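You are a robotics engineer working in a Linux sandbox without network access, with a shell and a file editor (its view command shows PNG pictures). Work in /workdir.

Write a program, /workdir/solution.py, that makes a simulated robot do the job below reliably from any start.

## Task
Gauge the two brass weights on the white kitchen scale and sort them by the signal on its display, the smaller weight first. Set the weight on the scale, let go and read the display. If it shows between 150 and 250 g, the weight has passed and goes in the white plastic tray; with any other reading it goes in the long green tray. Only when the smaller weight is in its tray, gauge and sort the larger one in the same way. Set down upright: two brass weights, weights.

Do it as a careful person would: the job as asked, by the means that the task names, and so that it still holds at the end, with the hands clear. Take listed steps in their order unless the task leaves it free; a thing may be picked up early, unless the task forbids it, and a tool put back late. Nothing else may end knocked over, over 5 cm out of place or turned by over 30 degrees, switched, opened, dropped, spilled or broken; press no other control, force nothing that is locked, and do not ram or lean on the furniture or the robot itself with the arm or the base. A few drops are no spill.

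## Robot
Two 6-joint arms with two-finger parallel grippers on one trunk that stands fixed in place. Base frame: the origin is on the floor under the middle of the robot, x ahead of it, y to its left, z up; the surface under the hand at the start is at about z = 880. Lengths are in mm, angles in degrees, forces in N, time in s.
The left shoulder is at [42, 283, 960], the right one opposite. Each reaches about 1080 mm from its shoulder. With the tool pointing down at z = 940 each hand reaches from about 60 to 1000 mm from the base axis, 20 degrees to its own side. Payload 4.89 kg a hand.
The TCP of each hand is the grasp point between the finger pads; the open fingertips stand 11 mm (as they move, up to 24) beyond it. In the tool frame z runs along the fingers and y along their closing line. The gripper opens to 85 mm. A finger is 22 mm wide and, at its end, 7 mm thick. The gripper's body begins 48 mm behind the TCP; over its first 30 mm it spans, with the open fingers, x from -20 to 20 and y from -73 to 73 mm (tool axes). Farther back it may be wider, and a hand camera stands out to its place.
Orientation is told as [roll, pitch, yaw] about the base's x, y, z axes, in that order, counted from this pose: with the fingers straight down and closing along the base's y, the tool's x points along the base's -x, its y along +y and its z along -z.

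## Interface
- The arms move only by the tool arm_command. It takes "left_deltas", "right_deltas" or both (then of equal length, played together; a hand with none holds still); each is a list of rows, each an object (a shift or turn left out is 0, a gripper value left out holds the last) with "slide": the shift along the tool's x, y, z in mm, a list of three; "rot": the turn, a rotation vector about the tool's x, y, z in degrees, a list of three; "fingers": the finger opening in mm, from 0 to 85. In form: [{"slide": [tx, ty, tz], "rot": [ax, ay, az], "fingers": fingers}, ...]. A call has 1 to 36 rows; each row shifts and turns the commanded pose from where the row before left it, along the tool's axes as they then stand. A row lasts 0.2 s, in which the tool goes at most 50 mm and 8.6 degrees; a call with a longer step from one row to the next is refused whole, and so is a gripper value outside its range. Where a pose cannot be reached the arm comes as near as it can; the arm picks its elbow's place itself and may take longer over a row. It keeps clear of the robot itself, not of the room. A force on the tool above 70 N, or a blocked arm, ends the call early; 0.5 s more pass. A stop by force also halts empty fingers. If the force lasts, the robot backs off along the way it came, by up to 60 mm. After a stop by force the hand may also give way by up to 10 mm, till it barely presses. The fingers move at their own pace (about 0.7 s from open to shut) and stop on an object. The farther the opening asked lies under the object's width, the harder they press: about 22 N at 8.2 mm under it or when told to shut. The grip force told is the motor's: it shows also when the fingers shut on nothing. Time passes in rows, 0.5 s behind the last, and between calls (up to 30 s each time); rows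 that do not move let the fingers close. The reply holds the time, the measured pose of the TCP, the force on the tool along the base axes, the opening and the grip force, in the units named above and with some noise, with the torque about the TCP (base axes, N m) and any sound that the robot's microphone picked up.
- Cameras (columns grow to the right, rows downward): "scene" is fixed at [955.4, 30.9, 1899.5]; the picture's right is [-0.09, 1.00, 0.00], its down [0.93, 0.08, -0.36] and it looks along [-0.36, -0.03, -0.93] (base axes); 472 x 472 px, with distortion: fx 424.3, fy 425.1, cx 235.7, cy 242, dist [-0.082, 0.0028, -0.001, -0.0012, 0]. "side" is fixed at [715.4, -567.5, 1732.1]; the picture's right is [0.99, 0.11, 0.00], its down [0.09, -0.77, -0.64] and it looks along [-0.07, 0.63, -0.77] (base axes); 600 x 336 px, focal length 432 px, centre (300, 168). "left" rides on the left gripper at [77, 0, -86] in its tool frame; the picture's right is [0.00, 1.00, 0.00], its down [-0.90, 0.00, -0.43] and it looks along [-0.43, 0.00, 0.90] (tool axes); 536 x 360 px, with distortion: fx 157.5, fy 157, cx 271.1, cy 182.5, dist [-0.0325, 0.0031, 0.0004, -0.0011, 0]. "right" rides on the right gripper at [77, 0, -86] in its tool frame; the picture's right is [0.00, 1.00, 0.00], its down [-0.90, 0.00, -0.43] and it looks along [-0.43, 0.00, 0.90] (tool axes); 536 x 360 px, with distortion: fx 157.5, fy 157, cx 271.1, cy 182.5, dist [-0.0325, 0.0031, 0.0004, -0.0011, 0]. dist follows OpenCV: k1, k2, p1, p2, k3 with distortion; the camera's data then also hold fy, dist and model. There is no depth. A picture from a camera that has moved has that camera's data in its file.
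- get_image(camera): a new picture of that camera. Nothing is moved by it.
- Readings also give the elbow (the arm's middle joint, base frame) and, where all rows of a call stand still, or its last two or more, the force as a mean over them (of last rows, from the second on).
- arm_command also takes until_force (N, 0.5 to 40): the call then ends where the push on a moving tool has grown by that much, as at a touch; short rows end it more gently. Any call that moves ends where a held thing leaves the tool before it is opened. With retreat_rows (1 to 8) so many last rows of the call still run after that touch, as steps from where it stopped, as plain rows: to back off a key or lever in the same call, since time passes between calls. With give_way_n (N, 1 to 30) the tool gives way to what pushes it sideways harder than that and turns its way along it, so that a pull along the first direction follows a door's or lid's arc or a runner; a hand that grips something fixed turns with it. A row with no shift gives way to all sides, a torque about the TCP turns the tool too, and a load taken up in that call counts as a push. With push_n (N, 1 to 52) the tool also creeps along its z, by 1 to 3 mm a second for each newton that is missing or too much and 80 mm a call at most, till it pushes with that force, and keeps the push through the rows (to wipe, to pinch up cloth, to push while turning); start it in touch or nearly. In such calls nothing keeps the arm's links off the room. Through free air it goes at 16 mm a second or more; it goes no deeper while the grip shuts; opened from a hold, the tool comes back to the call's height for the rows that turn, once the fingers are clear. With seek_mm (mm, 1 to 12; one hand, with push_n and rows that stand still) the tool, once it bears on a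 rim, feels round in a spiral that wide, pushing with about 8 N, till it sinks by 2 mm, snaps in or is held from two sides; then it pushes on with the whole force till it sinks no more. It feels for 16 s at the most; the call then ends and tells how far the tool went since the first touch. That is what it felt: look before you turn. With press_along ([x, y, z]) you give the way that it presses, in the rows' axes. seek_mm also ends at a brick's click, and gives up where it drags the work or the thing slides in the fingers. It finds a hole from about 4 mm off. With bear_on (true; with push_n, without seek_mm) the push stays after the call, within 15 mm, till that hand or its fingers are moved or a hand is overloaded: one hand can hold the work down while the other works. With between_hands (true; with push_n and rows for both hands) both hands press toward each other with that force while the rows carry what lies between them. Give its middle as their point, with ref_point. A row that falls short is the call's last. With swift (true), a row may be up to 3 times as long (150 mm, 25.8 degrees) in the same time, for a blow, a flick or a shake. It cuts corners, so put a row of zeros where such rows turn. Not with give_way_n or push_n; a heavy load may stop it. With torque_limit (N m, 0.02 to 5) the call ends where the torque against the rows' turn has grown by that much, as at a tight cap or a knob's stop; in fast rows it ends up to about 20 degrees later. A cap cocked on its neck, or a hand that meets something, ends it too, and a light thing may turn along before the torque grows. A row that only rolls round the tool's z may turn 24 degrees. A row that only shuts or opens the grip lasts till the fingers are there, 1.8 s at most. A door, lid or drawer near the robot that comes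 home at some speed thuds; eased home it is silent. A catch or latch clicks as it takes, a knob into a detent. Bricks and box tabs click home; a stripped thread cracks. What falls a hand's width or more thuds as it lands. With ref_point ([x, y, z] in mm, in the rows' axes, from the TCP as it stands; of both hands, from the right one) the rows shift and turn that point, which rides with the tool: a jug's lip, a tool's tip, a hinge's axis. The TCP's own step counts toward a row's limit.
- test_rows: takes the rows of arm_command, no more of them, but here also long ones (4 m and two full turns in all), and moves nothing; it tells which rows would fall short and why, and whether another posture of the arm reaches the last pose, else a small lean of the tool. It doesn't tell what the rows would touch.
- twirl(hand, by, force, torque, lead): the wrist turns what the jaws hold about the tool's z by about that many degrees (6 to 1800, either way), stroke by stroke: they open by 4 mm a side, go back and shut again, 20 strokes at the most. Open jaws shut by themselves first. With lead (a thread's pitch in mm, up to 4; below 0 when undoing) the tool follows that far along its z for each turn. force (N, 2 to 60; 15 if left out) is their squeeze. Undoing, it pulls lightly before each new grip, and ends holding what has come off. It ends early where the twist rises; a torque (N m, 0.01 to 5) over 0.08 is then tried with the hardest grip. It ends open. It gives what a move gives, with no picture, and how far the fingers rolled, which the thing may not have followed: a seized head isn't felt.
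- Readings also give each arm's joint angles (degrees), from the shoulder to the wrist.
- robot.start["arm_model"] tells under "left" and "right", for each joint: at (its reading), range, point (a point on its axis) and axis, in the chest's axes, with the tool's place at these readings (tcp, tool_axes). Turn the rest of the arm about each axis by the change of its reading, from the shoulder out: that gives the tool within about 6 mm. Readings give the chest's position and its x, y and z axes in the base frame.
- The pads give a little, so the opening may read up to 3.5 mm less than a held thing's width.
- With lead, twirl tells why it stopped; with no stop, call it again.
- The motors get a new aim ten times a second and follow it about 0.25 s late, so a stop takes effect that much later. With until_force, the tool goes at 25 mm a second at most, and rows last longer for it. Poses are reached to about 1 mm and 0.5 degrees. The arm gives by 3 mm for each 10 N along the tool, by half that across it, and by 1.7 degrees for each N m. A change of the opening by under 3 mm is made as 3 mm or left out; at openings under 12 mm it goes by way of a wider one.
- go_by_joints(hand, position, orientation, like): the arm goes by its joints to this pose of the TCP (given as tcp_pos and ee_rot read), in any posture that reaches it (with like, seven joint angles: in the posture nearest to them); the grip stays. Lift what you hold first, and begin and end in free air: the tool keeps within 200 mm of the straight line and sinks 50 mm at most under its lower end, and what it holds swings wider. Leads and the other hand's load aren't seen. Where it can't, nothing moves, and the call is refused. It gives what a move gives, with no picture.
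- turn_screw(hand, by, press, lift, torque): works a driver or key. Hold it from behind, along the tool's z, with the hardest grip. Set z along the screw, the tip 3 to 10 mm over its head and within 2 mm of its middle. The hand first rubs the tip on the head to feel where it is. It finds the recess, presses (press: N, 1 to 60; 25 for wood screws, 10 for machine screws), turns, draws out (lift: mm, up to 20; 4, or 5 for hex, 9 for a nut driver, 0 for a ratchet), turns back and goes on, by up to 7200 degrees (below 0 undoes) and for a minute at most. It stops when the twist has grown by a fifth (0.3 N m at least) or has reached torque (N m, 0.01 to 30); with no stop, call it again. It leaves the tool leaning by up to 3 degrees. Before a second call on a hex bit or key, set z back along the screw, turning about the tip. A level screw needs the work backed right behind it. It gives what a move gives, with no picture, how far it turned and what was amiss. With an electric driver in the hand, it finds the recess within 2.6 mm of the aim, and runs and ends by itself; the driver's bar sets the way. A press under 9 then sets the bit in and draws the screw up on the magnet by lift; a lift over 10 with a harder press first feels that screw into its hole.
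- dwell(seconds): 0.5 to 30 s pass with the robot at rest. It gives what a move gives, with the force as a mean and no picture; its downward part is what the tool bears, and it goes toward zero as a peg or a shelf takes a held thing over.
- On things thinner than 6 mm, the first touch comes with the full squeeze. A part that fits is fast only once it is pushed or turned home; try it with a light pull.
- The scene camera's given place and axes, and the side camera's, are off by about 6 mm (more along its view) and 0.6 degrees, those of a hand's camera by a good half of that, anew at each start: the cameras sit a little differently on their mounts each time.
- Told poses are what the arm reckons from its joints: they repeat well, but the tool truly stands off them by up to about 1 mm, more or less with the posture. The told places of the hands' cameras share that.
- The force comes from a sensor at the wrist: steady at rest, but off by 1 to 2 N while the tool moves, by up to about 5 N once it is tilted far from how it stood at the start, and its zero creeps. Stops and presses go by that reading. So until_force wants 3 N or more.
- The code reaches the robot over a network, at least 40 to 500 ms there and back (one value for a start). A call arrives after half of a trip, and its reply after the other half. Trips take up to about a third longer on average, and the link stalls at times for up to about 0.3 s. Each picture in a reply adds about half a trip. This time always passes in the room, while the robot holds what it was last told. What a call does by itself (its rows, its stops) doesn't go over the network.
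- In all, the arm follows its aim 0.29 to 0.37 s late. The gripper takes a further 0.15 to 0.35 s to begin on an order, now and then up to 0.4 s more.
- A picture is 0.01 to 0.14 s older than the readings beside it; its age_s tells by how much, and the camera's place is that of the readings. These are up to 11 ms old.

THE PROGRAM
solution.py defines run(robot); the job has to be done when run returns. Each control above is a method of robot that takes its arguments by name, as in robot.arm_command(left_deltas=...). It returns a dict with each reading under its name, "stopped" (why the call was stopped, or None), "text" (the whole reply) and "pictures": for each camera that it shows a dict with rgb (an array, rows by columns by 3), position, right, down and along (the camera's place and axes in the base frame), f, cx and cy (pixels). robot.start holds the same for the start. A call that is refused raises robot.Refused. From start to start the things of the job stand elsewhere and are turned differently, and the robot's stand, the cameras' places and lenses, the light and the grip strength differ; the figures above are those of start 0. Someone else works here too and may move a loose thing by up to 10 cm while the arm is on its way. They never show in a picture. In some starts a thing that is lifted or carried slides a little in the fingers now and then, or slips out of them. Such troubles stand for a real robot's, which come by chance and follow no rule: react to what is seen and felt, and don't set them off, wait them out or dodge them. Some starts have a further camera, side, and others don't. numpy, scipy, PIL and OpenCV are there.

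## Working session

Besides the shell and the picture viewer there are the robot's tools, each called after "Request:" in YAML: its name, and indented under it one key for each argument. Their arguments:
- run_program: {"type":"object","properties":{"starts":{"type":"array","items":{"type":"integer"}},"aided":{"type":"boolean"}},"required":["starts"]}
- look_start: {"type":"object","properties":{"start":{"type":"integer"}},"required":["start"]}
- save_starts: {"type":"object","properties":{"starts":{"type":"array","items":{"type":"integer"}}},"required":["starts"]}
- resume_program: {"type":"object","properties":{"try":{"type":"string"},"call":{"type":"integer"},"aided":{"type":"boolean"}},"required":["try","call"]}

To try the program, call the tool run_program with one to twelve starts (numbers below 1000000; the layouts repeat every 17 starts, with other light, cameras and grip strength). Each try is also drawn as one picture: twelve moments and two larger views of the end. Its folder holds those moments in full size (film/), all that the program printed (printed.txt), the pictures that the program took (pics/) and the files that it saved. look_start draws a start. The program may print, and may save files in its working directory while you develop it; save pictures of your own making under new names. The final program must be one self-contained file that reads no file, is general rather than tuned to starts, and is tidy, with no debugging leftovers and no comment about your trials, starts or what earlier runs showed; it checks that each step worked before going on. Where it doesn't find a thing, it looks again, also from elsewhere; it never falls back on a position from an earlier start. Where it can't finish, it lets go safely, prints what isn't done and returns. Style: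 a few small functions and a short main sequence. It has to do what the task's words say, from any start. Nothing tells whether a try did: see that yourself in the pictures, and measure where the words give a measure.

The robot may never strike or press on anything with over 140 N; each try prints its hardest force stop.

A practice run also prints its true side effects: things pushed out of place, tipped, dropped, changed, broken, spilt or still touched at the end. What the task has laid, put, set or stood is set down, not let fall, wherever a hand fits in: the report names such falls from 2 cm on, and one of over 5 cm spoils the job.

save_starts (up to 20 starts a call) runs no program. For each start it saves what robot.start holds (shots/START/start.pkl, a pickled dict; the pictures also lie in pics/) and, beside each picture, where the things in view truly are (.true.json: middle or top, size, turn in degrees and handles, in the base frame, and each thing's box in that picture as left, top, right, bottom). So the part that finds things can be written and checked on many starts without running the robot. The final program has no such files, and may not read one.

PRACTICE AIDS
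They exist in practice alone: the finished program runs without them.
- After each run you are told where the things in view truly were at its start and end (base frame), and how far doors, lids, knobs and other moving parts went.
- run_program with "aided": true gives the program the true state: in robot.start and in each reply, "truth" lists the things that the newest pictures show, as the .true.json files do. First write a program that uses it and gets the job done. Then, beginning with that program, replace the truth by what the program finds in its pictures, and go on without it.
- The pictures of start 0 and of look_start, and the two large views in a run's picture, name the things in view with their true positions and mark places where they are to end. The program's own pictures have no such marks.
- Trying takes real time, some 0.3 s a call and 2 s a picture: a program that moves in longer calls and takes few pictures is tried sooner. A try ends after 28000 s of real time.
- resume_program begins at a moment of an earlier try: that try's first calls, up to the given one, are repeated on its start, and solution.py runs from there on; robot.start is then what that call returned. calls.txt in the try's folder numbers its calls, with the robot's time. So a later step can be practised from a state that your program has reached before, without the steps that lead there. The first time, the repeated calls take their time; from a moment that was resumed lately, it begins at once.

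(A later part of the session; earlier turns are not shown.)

View /workdir/dev/m1.png

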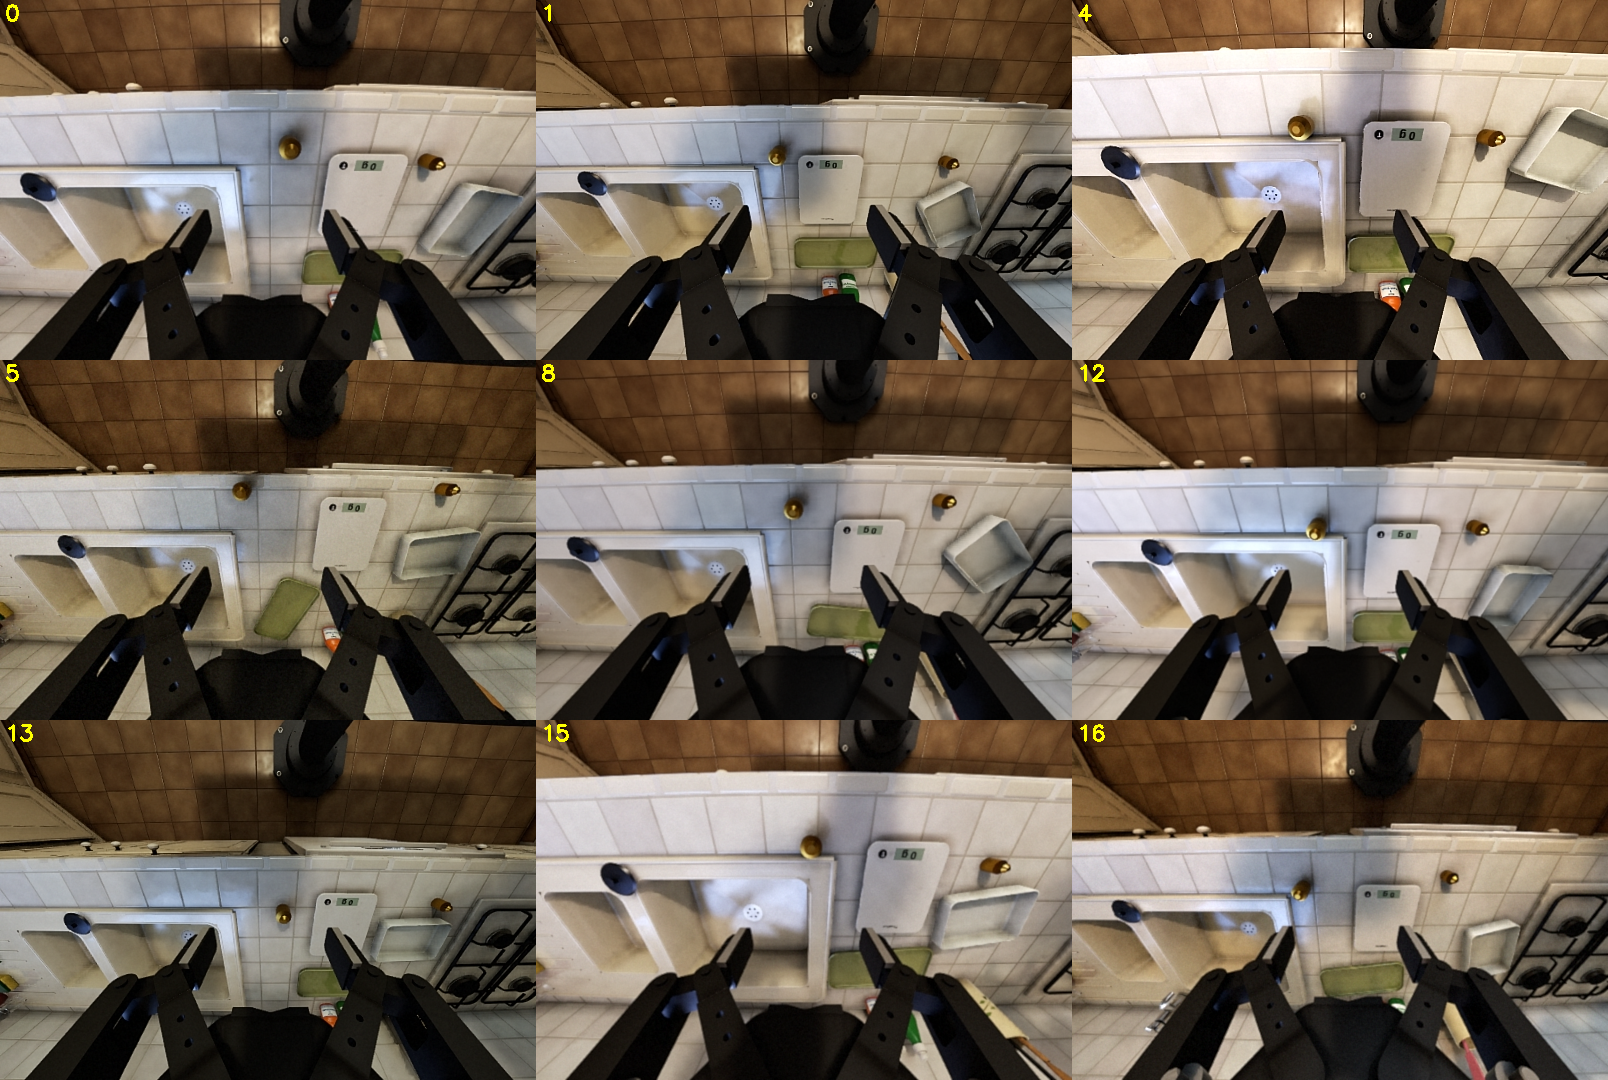

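View /workdir/dev/m2.png

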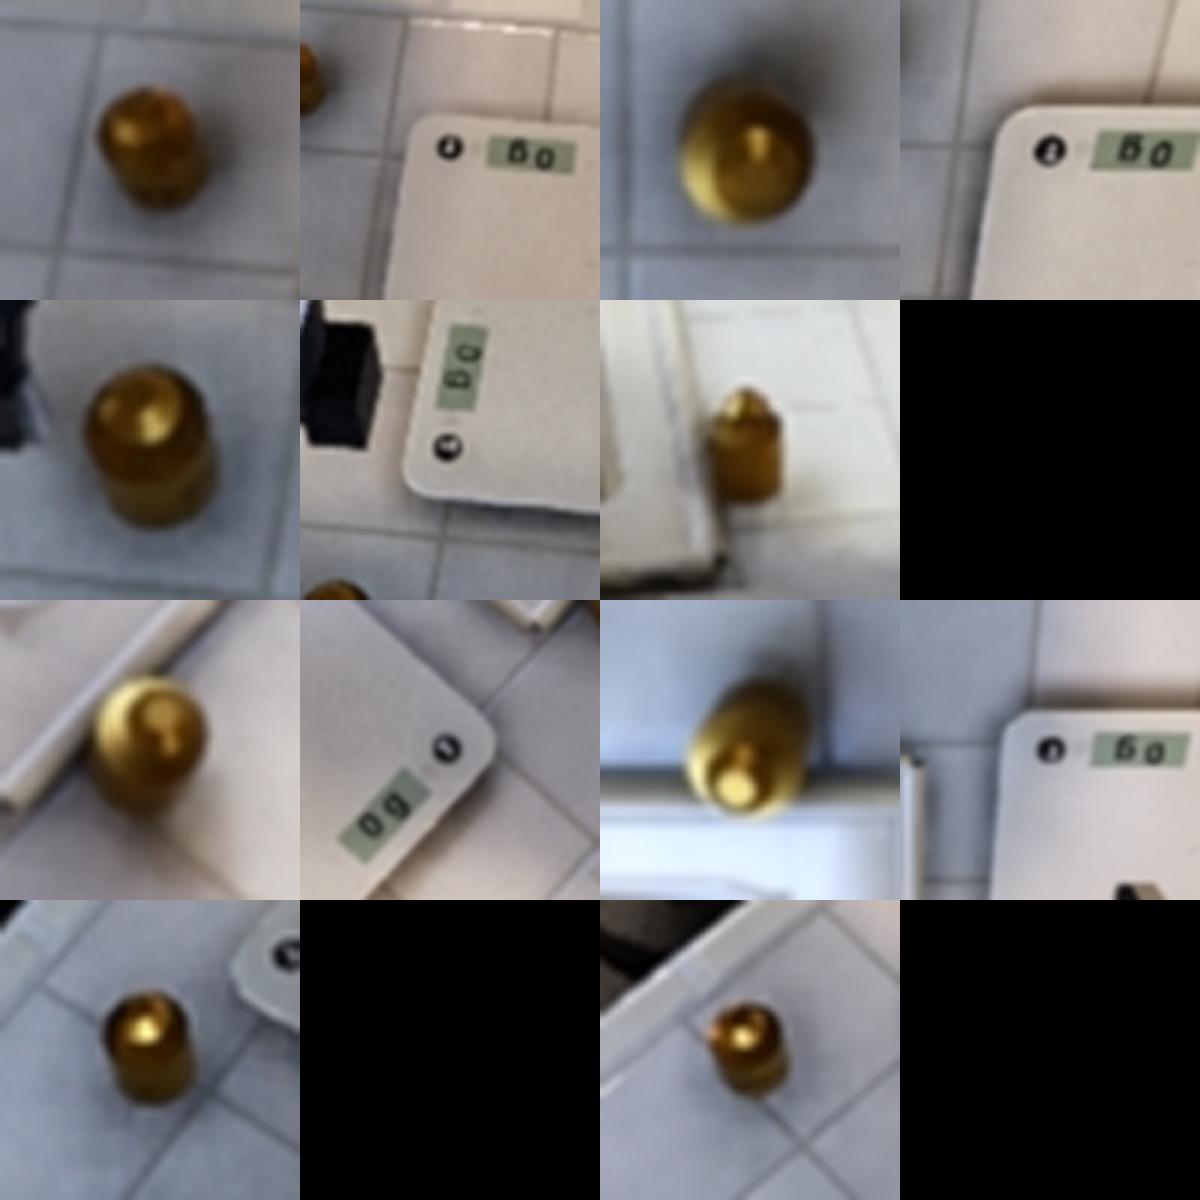

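```bash
cd /workdir; cat > dev/base.py <<'E'
import numpy as np, cv2, pickle
from scipy.spatial.transform import Rotation as Rot
R0=np.diag([-1.,1,-1])
def ori(yaw=0,tilt=0): return Rot.from_euler('xyz',[0,-tilt,yaw],degrees=True).as_matrix()@R0
class Rig:
    def __init__(s,robot): s.r=robot; s.now=robot.start; s.truth={}; s.note(robot.start)
    def note(s,rep):
        if 'left_tcp_pos' in rep: s.now=rep
        tr=rep.get('truth')
        if tr:
            if isinstance(tr,dict): tr=tr.get('things',tr)
            for t in tr:
                s.truth[t['name']+('' if 'centre' in t else ' top')]=t
        return rep
    def pose(s,h): return np.array(s.now[h+'_tcp_pos']),Rot.from_euler('xyz',s.now[h+'_ee_rot'],degrees=True).as_matrix()@R0
    def rows(s,h,p,R,step=40,fingers=None):
        p0,Ra=s.pose(h); R=Ra if R is None else R
        rv=Rot.from_matrix(Ra.T@R).as_rotvec()
        n=max(1,int(np.ceil(max(np.linalg.norm(p-p0)/step,np.degrees(np.linalg.norm(rv))/7))))
        out=[]
        for k in range(n):
            Rk=Ra@Rot.from_rotvec(rv*k/n).as_matrix()
            row={'slide':(Rk.T@(p-p0)/n).tolist(),'rot':np.degrees(rv/n).tolist()}
            if fingers is not None: row['fingers']=fingers
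            out.append(row)
        return out
    def go(s,h,p,R=None,step=40,fingers=None,**kw):
        p=np.array(p,float)
        rep=s.note(s.r.arm_command(**{h+'_deltas':s.rows(h,p,R,step,fingers)},**kw))
        print('go',h,p.round(1),'->',rep[h+'_tcp_pos'],rep[h+'_ee_rot'],'F',rep[h+'_wrist_force'],'w',rep[h+'_grip_width'],rep[h+'_finger_force'],'stop',rep['stopped'],'t',rep['time_s'],list(rep.get('pictures',{})))
        return rep
    def grip(s,h,w):
        rep=s.note(s.r.arm_command(**{h+'_deltas':[{'fingers':w}]}))
        print('grip',h,w,'F',rep[h+'_wrist_force'],'w',rep[h+'_grip_width'],rep[h+'_finger_force'],'stop',rep['stopped'],'t',rep['time_s'])
        return rep
    def pic(s,c):
        rep=s.note(s.r.get_image(camera=c)); return rep['pictures'][c]
E
cat dev/base.py > solution.py; cat >> solution.py <<'E'
def run(robot):
    g=Rig(robot)
    print(type(robot.start['truth']), str(robot.start['truth'])[:300])
    T=g.truth
    pan=np.array(T['kitchen scale pan top']['top'])
    tray=np.array(T['sponge dish top']['top']); tub=np.array(T['tablet tub top']['top'])
    rep=robot.test_rows(right_deltas=g.rows('right',np.array([990,60,910.]),ori(0,0))); print(rep)
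    rep=robot.test_rows(right_deltas=g.rows('right',np.array([900,-100,910.]),ori(20,20))); print(rep)
    rep=robot.get_image(camera='left'); print({k:v for k,v in rep.items() if k not in('pictures','truth')})
    for h,name,dest,D,zg in (('left','two hundred gram weight',tub,31,25),('right','five hundred gram weight',tray+[-15,-60,0],42,28)):
        c=np.array(T[name]['centre']); c[2]=880
        yaw=-20 if h=='left' else 20
        R=ori(yaw,20)
        g.go(h,c+[0,0,150],ori(0,0)); g.pic(h)
        g.go(h,c+[0,0,90],R); g.pic(h)
        g.go(h,c+[0,0,zg]-R[:,2]*60,R,fingers=70); g.pic(h)
        g.go(h,c+[0,0,zg],R,step=15); g.pic(h); g.pic('side')
        rep=g.grip(h,0); print(rep['text']); g.pic(h)
        g.go(h,c+[0,0,zg+45],R,step=15); g.pic(h)
        print(robot.dwell(seconds=0.6)['text'])
        g.go(h,pan+[0,0,zg+25],R,step=30); g.pic(h)
        rep=g.go(h,pan+[0,0,zg-8],R,step=1.5,until_force=4); print(rep['text']); g.pic(h)
        print(robot.dwell(seconds=0.6)['text'])
        p=g.pose(h)[0]
        g.grip(h,70)
        g.go(h,pan+[0,0,100],R); g.pic(h)
        g.go(h,pan+[-50,0,80],ori(0,0)); g.pic(h)
        g.go(h,pan+[-70,0,40],ori(0,0)); g.pic(h); g.pic(h)
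        g.go(h,pan+[-50,0,80],ori(0,0))
        g.go(h,pan+[0,0,90],R)
        g.go(h,pan+[0,0,zg],R,step=15)
        g.grip(h,0)
        g.go(h,pan+[0,0,zg+45],R,step=15)
        g.go(h,[dest[0],dest[1],pan[2]+zg+45],R,step=30); g.pic(h)
        g.go(h,dest+[0,0,zg+20],R,step=15)
        g.go(h,dest+[0,0,zg-8],R,step=1.5,until_force=4); g.pic(h); g.pic('side')
        g.grip(h,D+22)
        g.go(h,dest+[0,0,zg]-R[:,2]*90,R); g.pic(h)
        g.go(h,[500,300 if h=='left' else -300,1150],ori(0,0))
    g.pic('scene')
E
```

```text
(no output)
```

Request:
run_program:
  starts: [0]
  aided: true

```text
start 0: the program ran to its end; ended at 105 s after 88 calls; force stops 0; side effects: none; picture: runs/002_start0/film.png
truly, at the start (base frame, mm): two hundred gram weight middle [576.0, 70.0, 903.0], turned 168.0 degrees; kitchen scale pan top [688.0, -66.0, 898.0], turned -90.0 degrees; tablet tub top [737.0, 233.0, 884.0], turned -9.0 degrees; five hundred gram weight middle [545.0, -237.0, 911.0], turned 84.0 degrees; sponge dish top [925.0, -26.0, 884.0], turned -90.0 degrees; kitchen scale tare button middle [584.0, -121.0, 899.0], slid to -0.0 (shut 0.0, open 2.0); kitchen scale middle [670.0, -66.0, 889.0], turned -90.0 degrees; tablet tub middle [737.0, 233.0, 900.0], turned -9.0 degrees
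truly, at the end (base frame, mm): two hundred gram weight middle [738.0, 233.0, 907.0], turned 169.0 degrees; kitchen scale pan top [688.0, -66.0, 898.0], turned -90.0 degrees; tablet tub top [737.0, 233.0, 884.0], turned -9.0 degrees; five hundred gram weight middle [910.0, -86.0, 915.0], turned 83.0 degrees; sponge dish top [925.0, -26.0, 884.0], turned -90.0 degrees; kitchen scale tare button middle [584.0, -121.0, 899.0], slid to -0.0 (shut 0.0, open 2.0); tablet tub middle [737.0, 233.0, 900.0], turned -9.0 degrees; dishwasher power button middle [426.0, 276.0, 795.0], slid to -0.0 (shut 0.0, open 3.0); kitchen scale middle [670.0, -66.0, 889.0], turned -90.0 degrees; dishwasher start button middle [426.0, -84.0, 795.0], slid to -0.0 (shut 0.0, open 3.0)
truly, parts that move: kitchen scale tare button slides from 0 (shut) to 2 (open) mm: -0 at the start, -0 to -0 on the way, -0 at the end; soap dispenser pump slides from 0 (shut) to 13 (open) mm: -0 at the start, -0 to -0 on the way, -0 at the end; dishwasher start button slides from 0 (shut) to 3 (open) mm: -0 at the start, -0 to -0 on the way, -0 at the end; dishwasher power button slides from 0 (shut) to 3 (open) mm: -0 at the start, -0 to -0 on the way, -0 at the end
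 -0.2, 0.1]
left_wrist_force: [0.7, 0.2, 0.2]
left_mean force: [0.67, 0.31, 0.07]
left_moment: [-0.02, 0.11, -0.01]
left_grip_width: 52.7
left_finger_force: 0.1
left_joint angles: [-1.8, -7.6, 0.0, 96.1, 88.7, 90.1, -1.6]
left_elbow: [4.0, 410.9, 1381.1]
right_tcp_pos: [687.1, -65.6, 925.9]
right_ee_rot: [-0.1, -19.8, 20.3]
right_wrist_force: [-1.1, -0.3, -3.4]
right_mean force: [-1.19, -0.36, -3.53]
right_moment: [0.01, -0.11, -0.01]
right_grip_width: 41.2
right_finger_force: 21.9
right_joint angles: [18.6, 28.5, 0.0, 94.5, 142.8, 89.5, -1.7]
right_elbow: [249.8, -348.9, 1334.1]
chest position: [0.4, 0.0, 960.0]
chest axes: [[1.0, 0.0, -0.0001], [0.0, 1.0, 0.0], [0.0001, 0.0, 1.0]]
grip right 70 F [-0.7, -0.3, -0.4] w 70.1 0.1 stop None t 75.2
go right [688. -66. 998.] -> [687.8, -66.4, 997.6] [0.2, -19.9, 19.9] F [-0.4, 0.1, -1.3] w 70.1 0.0 stop None t 76.4 []
go right [638. -66. 978.] -> [638.0, -65.4, 978.4] [-0.3, -0.2, 0.0] F [0.4, -0.3, 0.2] w 69.8 0.0 stop None t 78.5 []
go right [618. -66. 938.] -> [618.2, -65.9, 938.5] [0.2, -0.2, 0.0] F [0.5, -0.4, 0.1] w 69.8 0.0 stop None t 80.0 []
go right [638. -66. 978.] -> [638.0, -66.2, 977.6] [0.2, -0.1, 0.0] F [0.1, 0.0, -0.4] w 70.1 0.1 stop None t 81.7 []
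go right [688. -66. 988.] -> [687.6, -65.6, 988.4] [-0.3, -19.8, 20.3] F [-0.9, -0.3, -0.8] w 70.1 0.1 stop None t 83.8 []
go right [688. -66. 926.] -> [688.2, -66.5, 925.4] [0.3, -19.8, 20.1] F [-0.8, 0.1, -0.2] w 69.8 0.1 stop None t 85.6 []
grip right 0 F [-0.8, -0.3, -0.1] w 41.2 21.7 stop None t 87.9
go right [688. -66. 971.] -> [688.5, -66.1, 970.3] [0.1, -20.2, 20.0] F [-0.4, 0.0, -5.8] w 41.2 21.6 stop None t 89.5 []
go right [910. -86. 971.] -> [909.9, -86.0, 971.2] [0.0, -20.0, 20.0] F [-0.8, -0.2, -5.4] w 41.2 22.0 stop None t 92.0 []
go right [910. -86. 932.] -> [910.5, -85.8, 932.1] [0.0, -20.0, 20.0] F [-0.5, -0.4, -5.3] w 41.2 21.7 stop None t 93.6 []
go right [910. -86. 904.] -> [910.3, -85.8, 911.5] [0.1, -20.0, 20.0] F [-1.1, -0.3, -2.7] w 41.2 21.5 stop stopped in row 17 (right hand): the force on the tool changed by as much as was asked; the commanded pose now lies on the row's line, as far along as the tool got t 97.7 []
grip right 64 F [-0.5, -0.2, -0.7] w 63.9 0.1 stop None t 99.9
go right [881.1 -96.5 996.6] -> [880.9, -97.0, 996.7] [0.1, -20.0, 20.0] F [-0.4, -0.1, -0.8] w 63.9 0.1 stop None t 101.4 []
go right [ 500. -300. 1150.] -> [499.4, -297.2, 1151.1] [-0.4, -0.3, 0.0] F [0.1, 0.0, 0.1] w 63.9 0.1 stop None t 104.8 []
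```

```bash
cd /workdir; ls runs/002_start0 runs/002_start0/pics runs/002_start0/film | head -120; grep -v -E '^(left_|right_|chest|time_s)' runs/002_start0/printed.txt | cut -c1-900 | head -40; head -20 runs/002_start0/calls.txt | cut -c1-200
```

```text
runs/002_start0:
calls.txt
film
film.png
pics
printed.txt
solution.py

runs/002_start0/film:
00_0s.png
01_12s.png
02_21s.png
03_34s.png
04_46s.png
05_52s.png
06_64s.png
07_72s.png
08_84s.png
09_98s.png
10_105s.png
11_105s.png

runs/002_start0/pics:
000_left.json
000_left.png
000_right.json
000_right.png
000_scene.json
000_scene.png
000_side.json
000_side.png
003_left.json
003_left.png
005_left.json
005_left.png
007_left.json
007_left.png
010_left.json
010_left.png
012_left.json
012_left.png
013_side.json
013_side.png
015_left.json
015_left.png
018_left.json
018_left.png
021_left.json
021_left.png
024_left.json
024_left.png
028_left.json
028_left.png
031_left.json
031_left.png
033_left.json
033_left.png
034_left.json
034_left.png
043_left.json
043_left.png
047_left.json
047_left.png
048_side.json
048_side.png
051_left.json
051_left.png
055_right.json
055_right.png
057_right.json
057_right.png
060_right.json
060_right.png
062_right.json
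062_right.png
063_side.json
063_side.png
065_right.json
065_right.png
068_right.json
068_right.png
071_right.json
071_right.png
074_right.json
074_right.png
078_right.json
078_right.png
081_right.json
081_right.png
083_right.json
083_right.png
084_right.json
084_right.png
093_right.json
093_right.png
097_right.json
097_right.png
098_side.json
098_side.png
101_right.json
101_right.png
104_scene.json
104_scene.png
<class 'list'> [{'name': 'two hundred gram weight', 'centre': [576.0, 70.0, 903.0], 'size': [31.0, 31.0, 45.0], 'yaw': 168.0, 'tilt': 0, 'foot_top_z': [880.0, 925.0]}, {'name': 'kitchen scale pan', 'top': [688.0, -66.0, 898.0], 'size': [146.0, 140.0], 'yaw': -90.0}, {'name': 'tablet tub', 'top': [737.0, 233.0, 884
{'stopped': None, 'text': 'right hand would fall short: row 11, 12, 13, 14, 15 (row 11: joint 3 at its end (1 is at the shoulder); short by 16.0 mm and 0.0 degrees; no clear posture reaches the last pose from here)', 'right hand would fall short': 'row 11, 12, 13, 14, 15 (row 11: joint 3 at its end (1 is at the shoulder); short by 16.0 mm and 0.0 degrees; no clear posture reaches the last pose from here)', 'truth': [{'name': 'two hundred gram weight', 'centre': [576.0, 70.0, 903.0], 'size': [31.0, 31.0, 45.0], 'yaw': 168.0, 'tilt': 0, 'foot_top_z': [880.0, 925.0]}, {'name': 'kitchen scale pan', 'top': [688.0, -66.0, 898.0], 'size': [146.0, 140.0], 'yaw': -90.0}, {'name': 'tablet tub', 'top': [737.0, 233.0, 884.0], 'size': [194.0, 134.0], 'yaw': -9.0}, {'name': 'five hundred gram weight', 'centre': [545.0, -237.0, 911.0], 'size': [42.0, 42.0, 61.0], 'yaw': 84.0, 'tilt': 0, 'foot_top_z': [
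{'stopped': None, 'text': 'every row is in reach', 'every row is in reach': '', 'truth': [{'name': 'two hundred gram weight', 'centre': [576.0, 70.0, 903.0], 'size': [31.0, 31.0, 45.0], 'yaw': 168.0, 'tilt': 0, 'foot_top_z': [880.0, 925.0]}, {'name': 'kitchen scale pan', 'top': [688.0, -66.0, 898.0], 'size': [146.0, 140.0], 'yaw': -90.0}, {'name': 'tablet tub', 'top': [737.0, 233.0, 884.0], 'size': [194.0, 134.0], 'yaw': -9.0}, {'name': 'five hundred gram weight', 'centre': [545.0, -237.0, 911.0], 'size': [42.0, 42.0, 61.0], 'yaw': 84.0, 'tilt': 0, 'foot_top_z': [880.0, 941.0]}, {'name': 'sponge dish', 'top': [925.0, -26.0, 884.0], 'size': [292.0, 142.0], 'yaw': -90.0}, {'name': 'kitchen scale tare button', 'centre': [584.0, -121.0, 899.0], 'handles': [[584.0, -121.0, 901.0]], 'moves': 'slides', 'axis': [0.0, 0.0, -1.0], 'now': -0.0, 'shut_open': [0.0, 2.0]}, {'name': 'kitchen scale', 'c
{'stopped': None, 'text': 'taken', 'taken': ''}
go left [ 576.   70. 1030.] -> [575.6, 70.3, 1030.4] [0.1, 0.1, 0.0] F [0.1, 0.8, 0.2] w 85.2 0.0 stop None t 2.5 []
go left [576.  70. 970.] -> [576.5, 69.8, 970.2] [-0.2, -20.2, -19.8] F [-1.4, 1.6, 0.1] w 85.2 0.1 stop None t 4.8 []
go left [556.7  77.  961.4] -> [556.9, 77.4, 961.3] [0.2, -20.0, -20.0] F [-0.6, 2.0, -0.8] w 70.4 0.1 stop None t 6.7 []
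go left [576.  70. 905.] -> [575.9, 70.1, 904.4] [-0.2, -20.0, -20.2] F [-1.7, 1.7, -0.7] w 70.4 0.0 stop None t 8.6 []
grip left 0 F [-1.4, 2.5, 2.4] w 30.4 21.6 stop None t 10.7
left joints allow a turn about the tool's z of: [170.0, -170.0]
go left [576.  70. 950.] -> [575.7, 69.9, 949.3] [-0.1, -20.1, -20.2] F [-1.5, 1.7, -3.2] w 30.4 21.8 stop None t 12.4 []
go left [688. -66. 948.] -> [688.7, -65.9, 946.4] [0.1, -19.4, -19.6] F [-1.5, 2.7, -2.4] w 30.4 21.6 stop None t 16.1 []
go left [688. -66. 915.] -> [689.0, -66.2, 923.2] [0.1, -19.9, -20.0] F [-1.5, 1.6, -2.1] w 30.4 21.9 stop stopped in row 19 (left hand): the force on the tool changed by as much as was asked; the commanded pose now lies on the row's line, as far along as the tool got t 21.0 []
left joints allow a turn about the tool's z of: [180.0, -160.0]
stopped in row 19 (left hand): the force on the tool changed by as much as was asked; the commanded pose now lies on the row's line, as far along as the tool got
grip left 70 F [-1.9, 1.7, -0.2] w 70.1 0.0 stop None t 24.1
go left [688. -66. 998.] -> [687.5, -65.5, 997.4] [0.1, -20.1, -20.4] F [-1.2, 2.0, -1.4] w 70.1 0.0 stop None t 25.3 []
go left [638. -66. 978.] -> [638.3, -65.8, 978.7] [-0.1, -0.2, 0.0] F [0.8, 0.1, 0.2] w 69.8 0.1 stop None t 27.4 []
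go left [618. -66. 938.] -> [617.1, -65.9, 937.7] [0.0, -0.1, -0.1] F [0.5, 0.7, 0.4] w 69.8 0.0 stop None t 28.8 []
go left [638. -66. 978.] -> [638.7, -66.2, 977.5] [-0.2, 0.3, 0.4] F [0.0, -0.1, -0.1] w 70.1 0.1 stop None t 30.6 []
go left [688. -66. 988.] -> [687.8, -66.0, 988.4] [0.2, -20.1, -20.1] F [-1.5, 2.0, -0.2] w 70.1 0.1 stop None t 32.4 []
go left [688. -66. 923.] -> [688.3, -66.0, 922.9] [0.2, -20.0, -20.1] F [-1.2, 1.6, 0.1] w 69.8 0.0 stop None t 34.2 []
grip left 0 F [-2.3, 1.3, 0.0] w 30.4 22.0 stop None t 35.8
go left [688. -66. 968.] -> [688.0, -65.8, 968.1] [0.2, -20.0, -20.1] F [-1.2, 2.1, -2.8] w 30.4 21.9 stop None t 37.3 []
go left [737. 233. 968.] -> [737.4, 232.0, 966.8] [-0.2, -19.7, -20.1] F [-1.4, 1.5, -2.5] w 30.4 22.3 stop None t 40.3 []
go left [737. 233. 929.] -> [737.4, 232.9, 929.6] [0.1, -20.2, -20.1] F [-1.4, 1.9, -2.4] w 30.4 21.9 stop None t 42.0 []
go left [737. 233. 901.] -> [736.9, 233.4, 909.3] [0.0, -20.2, -20.1] F [-1.3, 1.7, 0.8] w 30.4 21.5 stop stopped in row 17 (left hand): the force on the tool changed by as much as was asked; the commanded pose now lies on the row's line, as far along as the tool got t 46.1 []
grip left 53 F [-1.3, 1.8, 0.1] w 52.7 0.0 stop None t 48.0
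go left [708.1 243.5 993.6] -> [707.7, 243.1, 993.8] [-0.2, -20.0, -19.7] F [-1.6, 2.0, -0.8] w 52.7 0.0 stop None t 49.5 []
go left [ 500.  300. 1150.] -> [500.5, 299.6, 1149.8] [0.0, -0.5, 0.1] F [0.2, 0.6, 0.0] w 52.7 0.2 stop None t 52.0 []
go right [ 545. -237. 1030.] -> [544.3, -236.7, 1030.1] [-0.1, 0.0, 0.0] F [0.0, 0.0, -0.1] w 85.2 0.1 stop None t 53.4 []
go right [ 545. -237.  970.] -> [545.5, -237.1, 970.2] [0.0, -20.0, 20.2] F [-0.2, 0.3, -0.1] w 85.2 0.0 stop None t 55.6 []
go right [ 525.7 -244.   964.4] -> [525.7, -243.5, 964.4] [0.0, -20.1, 19.8] F [-0.4, -0.3, -0.2] w 70.1 0.0 stop None t 57.6 []
go right [ 545. -237.  908.] -> [545.0, -236.9, 907.7] [0.0, -20.0, 19.8] F [-0.8, -0.3, -0.3] w 70.1 0.1 stop None t 59.5 []
grip right 0 F [-0.2, 0.2, -0.3] w 41.2 21.9 stop None t 61.8
right joints allow a turn about the tool's z of: [190.0, -150.0]
go right [ 545. -237.  953.] -> [545.2, -236.9, 953.4] [0.0, -20.1, 19.9] F [-0.6, -0.1, -5.6] w 41.2 21.6 stop None t 63.7 []
go right [688. -66. 951.] -> [687.1, -65.6, 949.6] [-0.1, -19.7, 20.3] F [-0.8, -0.5, -5.6] w 41.2 22.0 stop None t 67.6 []
go right [688. -66. 918.] -> [687.0, -65.6, 925.9] [-0.1, -19.8, 20.3] F [-1.4, -0.5, -2.9] w 41.2 21.7 stop stopped in row 19 (right hand): the force on the tool changed by as much as was asked; the commanded pose now lies on the row's line, as far along as the tool got t 72.2 []
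right joints allow a turn about the tool's z of: [170.0, -170.0]
1 0.1 s test_rows
2 0.3 s test_rows
3 0.4 s get_image
4 2.5 s arm_command
5 2.7 s get_image
6 4.8 s arm_command
7 4.9 s get_image
8 6.7 s arm_command
9 6.9 s get_image
10 8.6 s arm_command
11 8.8 s get_image
12 9.0 s get_image
13 10.7 s arm_command
14 10.9 s get_image
15 12.4 s arm_command
16 12.7 s get_image
17 14.1 s dwell
18 16.1 s arm_command
19 16.2 s get_image
20 21.0 s arm_command
```

View /workdir/runs/002_start0/film.png

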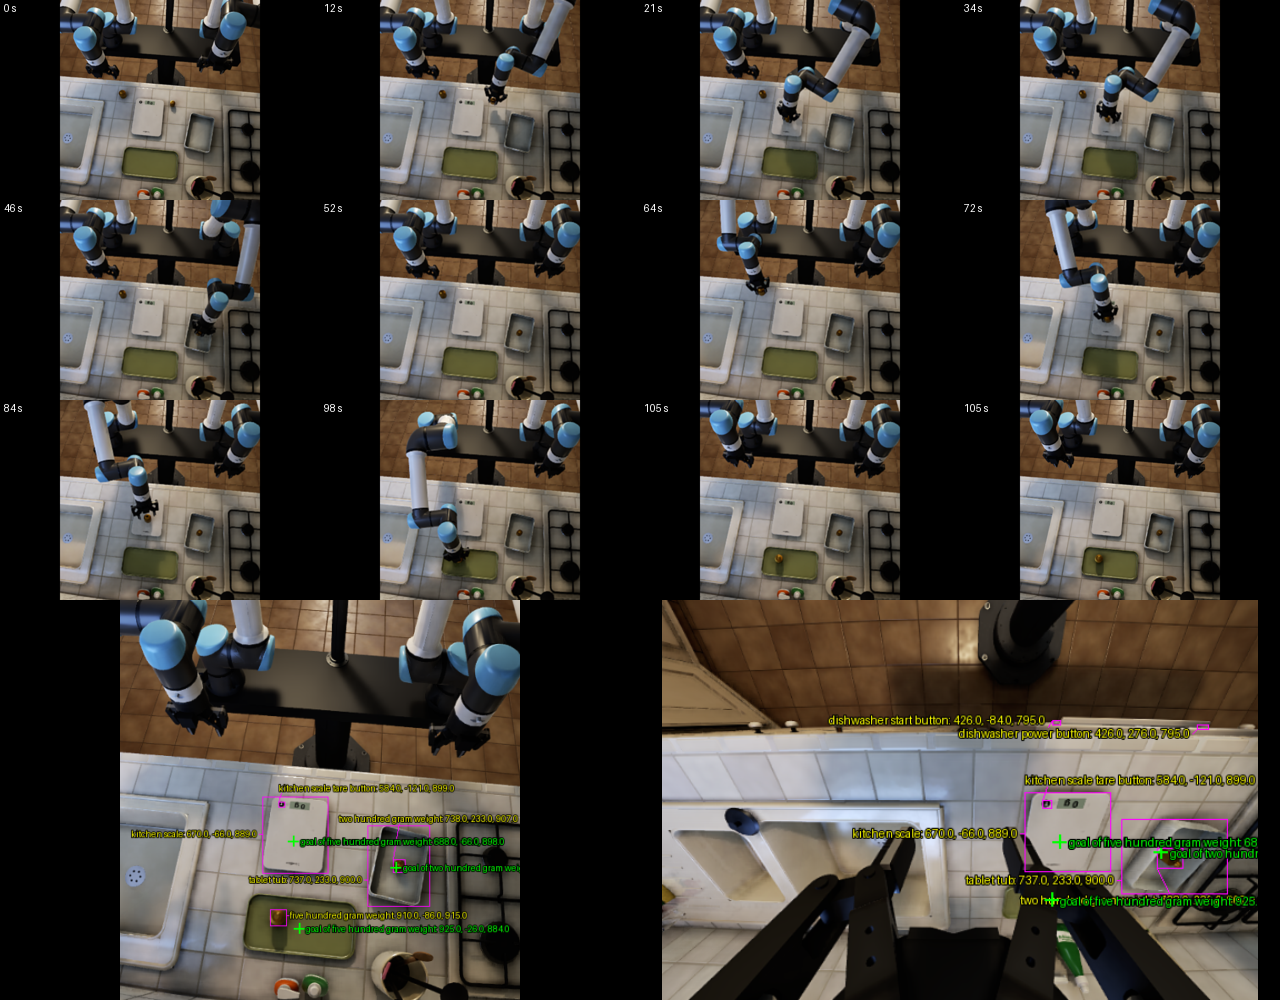

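```bash
cd /workdir; cat > dev/mf.py <<'E'
import sys,cv2,numpy as np,os
out,cols,sc=sys.argv[1],int(sys.argv[2]),float(sys.argv[3]); ims=[]
for f in sys.argv[4:]:
    im=cv2.imread(f); im=cv2.resize(im,None,fx=sc,fy=sc,interpolation=cv2.INTER_AREA if sc<1 else cv2.INTER_CUBIC)
    cv2.putText(im,os.path.basename(f)[:-4],(5,16),0,0.5,(0,255,255),1); ims.append(im)
H=max(i.shape[0] for i in ims);W=max(i.shape[1] for i in ims)
o=np.zeros(((len(ims)+cols-1)//cols*H,cols*W,3),np.uint8)
for k,im in enumerate(ims):
    r,c=divmod(k,cols);o[r*H:r*H+im.shape[0],c*W:c*W+im.shape[1]]=im
cv2.imwrite(out,o)
E
cd runs/002_start0/pics; python3 /workdir/dev/mf.py /workdir/dev/m1.png 3 1 005_left.png 007_left.png 010_left.png 015_left.png 021_left.png 031_left.png 033_left.png 043_left.png 051_left.png 057_right.png 083_right.png 093_right.png
```

```text
(no output)
```

View /workdir/dev/m1.png

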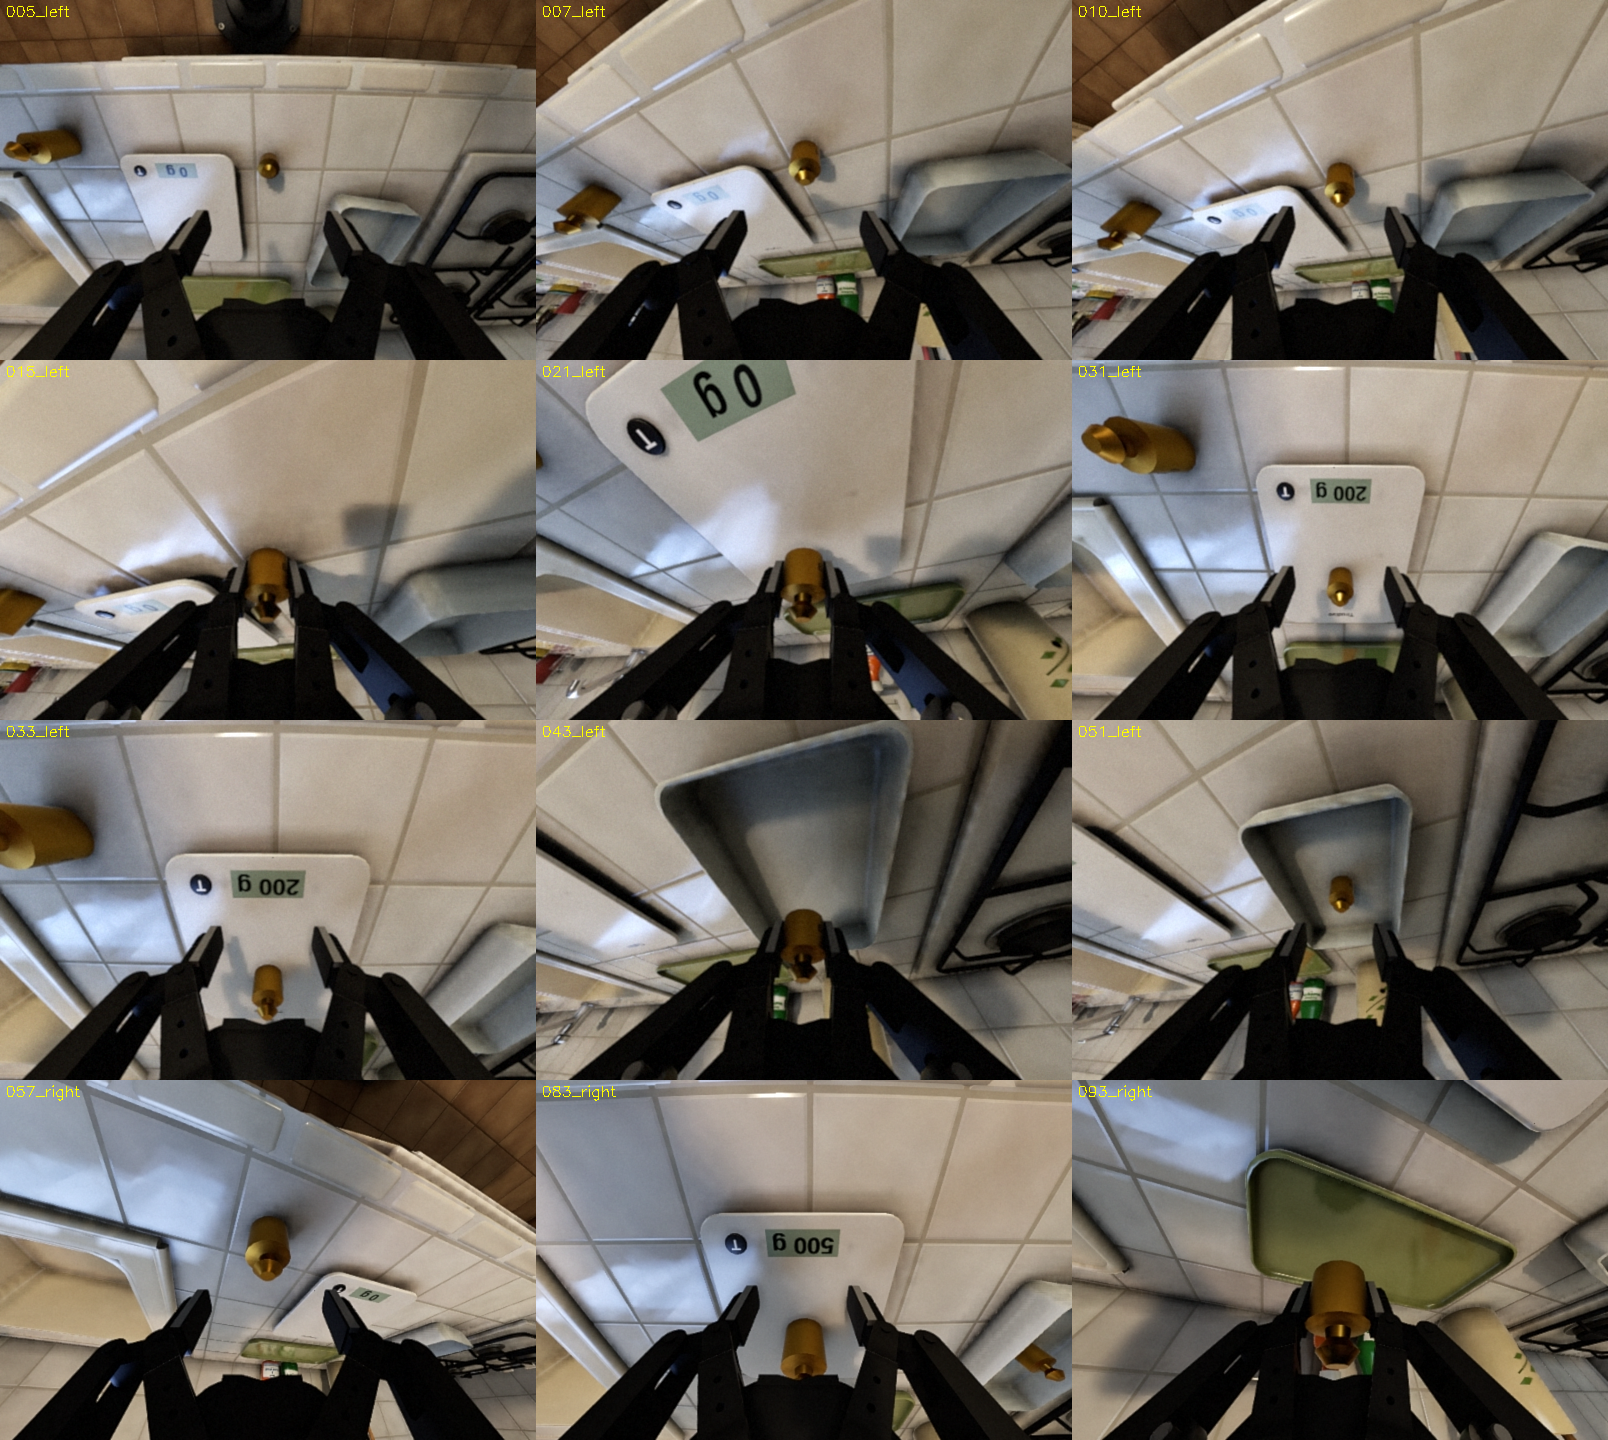

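```bash
cd /workdir; cat > dev/io.py <<'E'
E
rm dev/io.py; cat > dev/util.py <<'E'
import json,cv2,numpy as np,pickle
def load(stem):
    p=json.load(open(stem+'.json'))
    for k in('position','right','down','along','dist'):
        if k in p: p[k]=np.array(p[k],float)
    p['rgb']=cv2.imread(stem+'.png')[:,:,::-1].copy(); return p
def project(p,X):
    d=np.asarray(X,float)-p['position']; z=np.maximum(d@p['along'],1e-3); x=d@p['right']/z; y=d@p['down']/z
    k1,k2,p1,p2,k3=p.get('dist',np.zeros(5)); r=x*x+y*y; g=1+r*(k1+r*(k2+r*k3))
    return np.stack([p['cx']+p['f']*(x*g+2*p1*x*y+p2*(r+2*x*x)),p['cy']+p.get('fy',p['f'])*(y*g+p1*(r+2*y*y)+2*p2*x*y)],-1)
def rect(p,o,u,v,w,h,res):
    a=(np.arange(int(w/res))+.5)*res-w/2; b=(np.arange(int(h/res))+.5)*res-h/2
    X=np.array(o,float)+a[None,:,None]*np.array(u,float)+b[:,None,None]*np.array(v,float)
    m=project(p,X).astype(np.float32); return cv2.remap(p['rgb'],m[...,0],m[...,1],cv2.INTER_CUBIC)
def truth(i):
    T={}
    for c in('scene','left','right','side'):
        try: t=json.load(open(f'shots/{i}/pics/000_{c}.true.json'))['things']
        except FileNotFoundError: continue
        for a in t: T[a['name']+('' if 'centre' in a else ' top')]=a
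    return T
def start(i): return pickle.load(open(f'shots/{i}/start.pkl','rb'))
E
python3 - <<'E'
import sys; sys.path.insert(0,'dev')
from util import *
d='runs/002_start0/pics/'
ims=[rect(load(d+n),[584,-66,898],[0,-1,0],[-1,0,0],140,50,0.2) for n in('033_left','083_right','021_left','031_left','024_left','074_right')]
from PIL import Image,ImageDraw,ImageFont
im=Image.new('RGB',(1400,250),'white'); dr=ImageDraw.Draw(im); f=ImageFont.load_default(size=120); dr.text((10,10),'0123456789 g 200 g',font=f,fill='black',stroke_width=2)
print(f.getname())
o=np.vstack([np.hstack(ims[0:2]),np.hstack(ims[2:4]),np.hstack(ims[4:6]),np.array(im)])
cv2.imwrite('dev/m1.png',o[:,:,::-1])
# side profiles
out=[]
for n,c in (('021_left',[688.7,-65.9,898+21.4]),('015_left',[576,70,880]),('065_right',[545,-237,880]),('031_left',[545,-237,880]),('083_right',[688,-66,898])):
    p=load(d+n); c=np.array(c,float); v=c-p['position']; v[2]=0; v/=np.linalg.norm(v); u=np.array([v[1],-v[0],0])
    out.append(rect(p,c+[0,0,35],u,[0,0,-1],70,130,0.25))
cv2.imwrite('dev/m2.png',np.hstack(out)[:,:,::-1])
E
fc-list 2>/dev/null | head; find / -name "*.ttf" -o -name "*.otf" 2>/dev/null | head
```

```text
('Aileron', 'Regular')
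```

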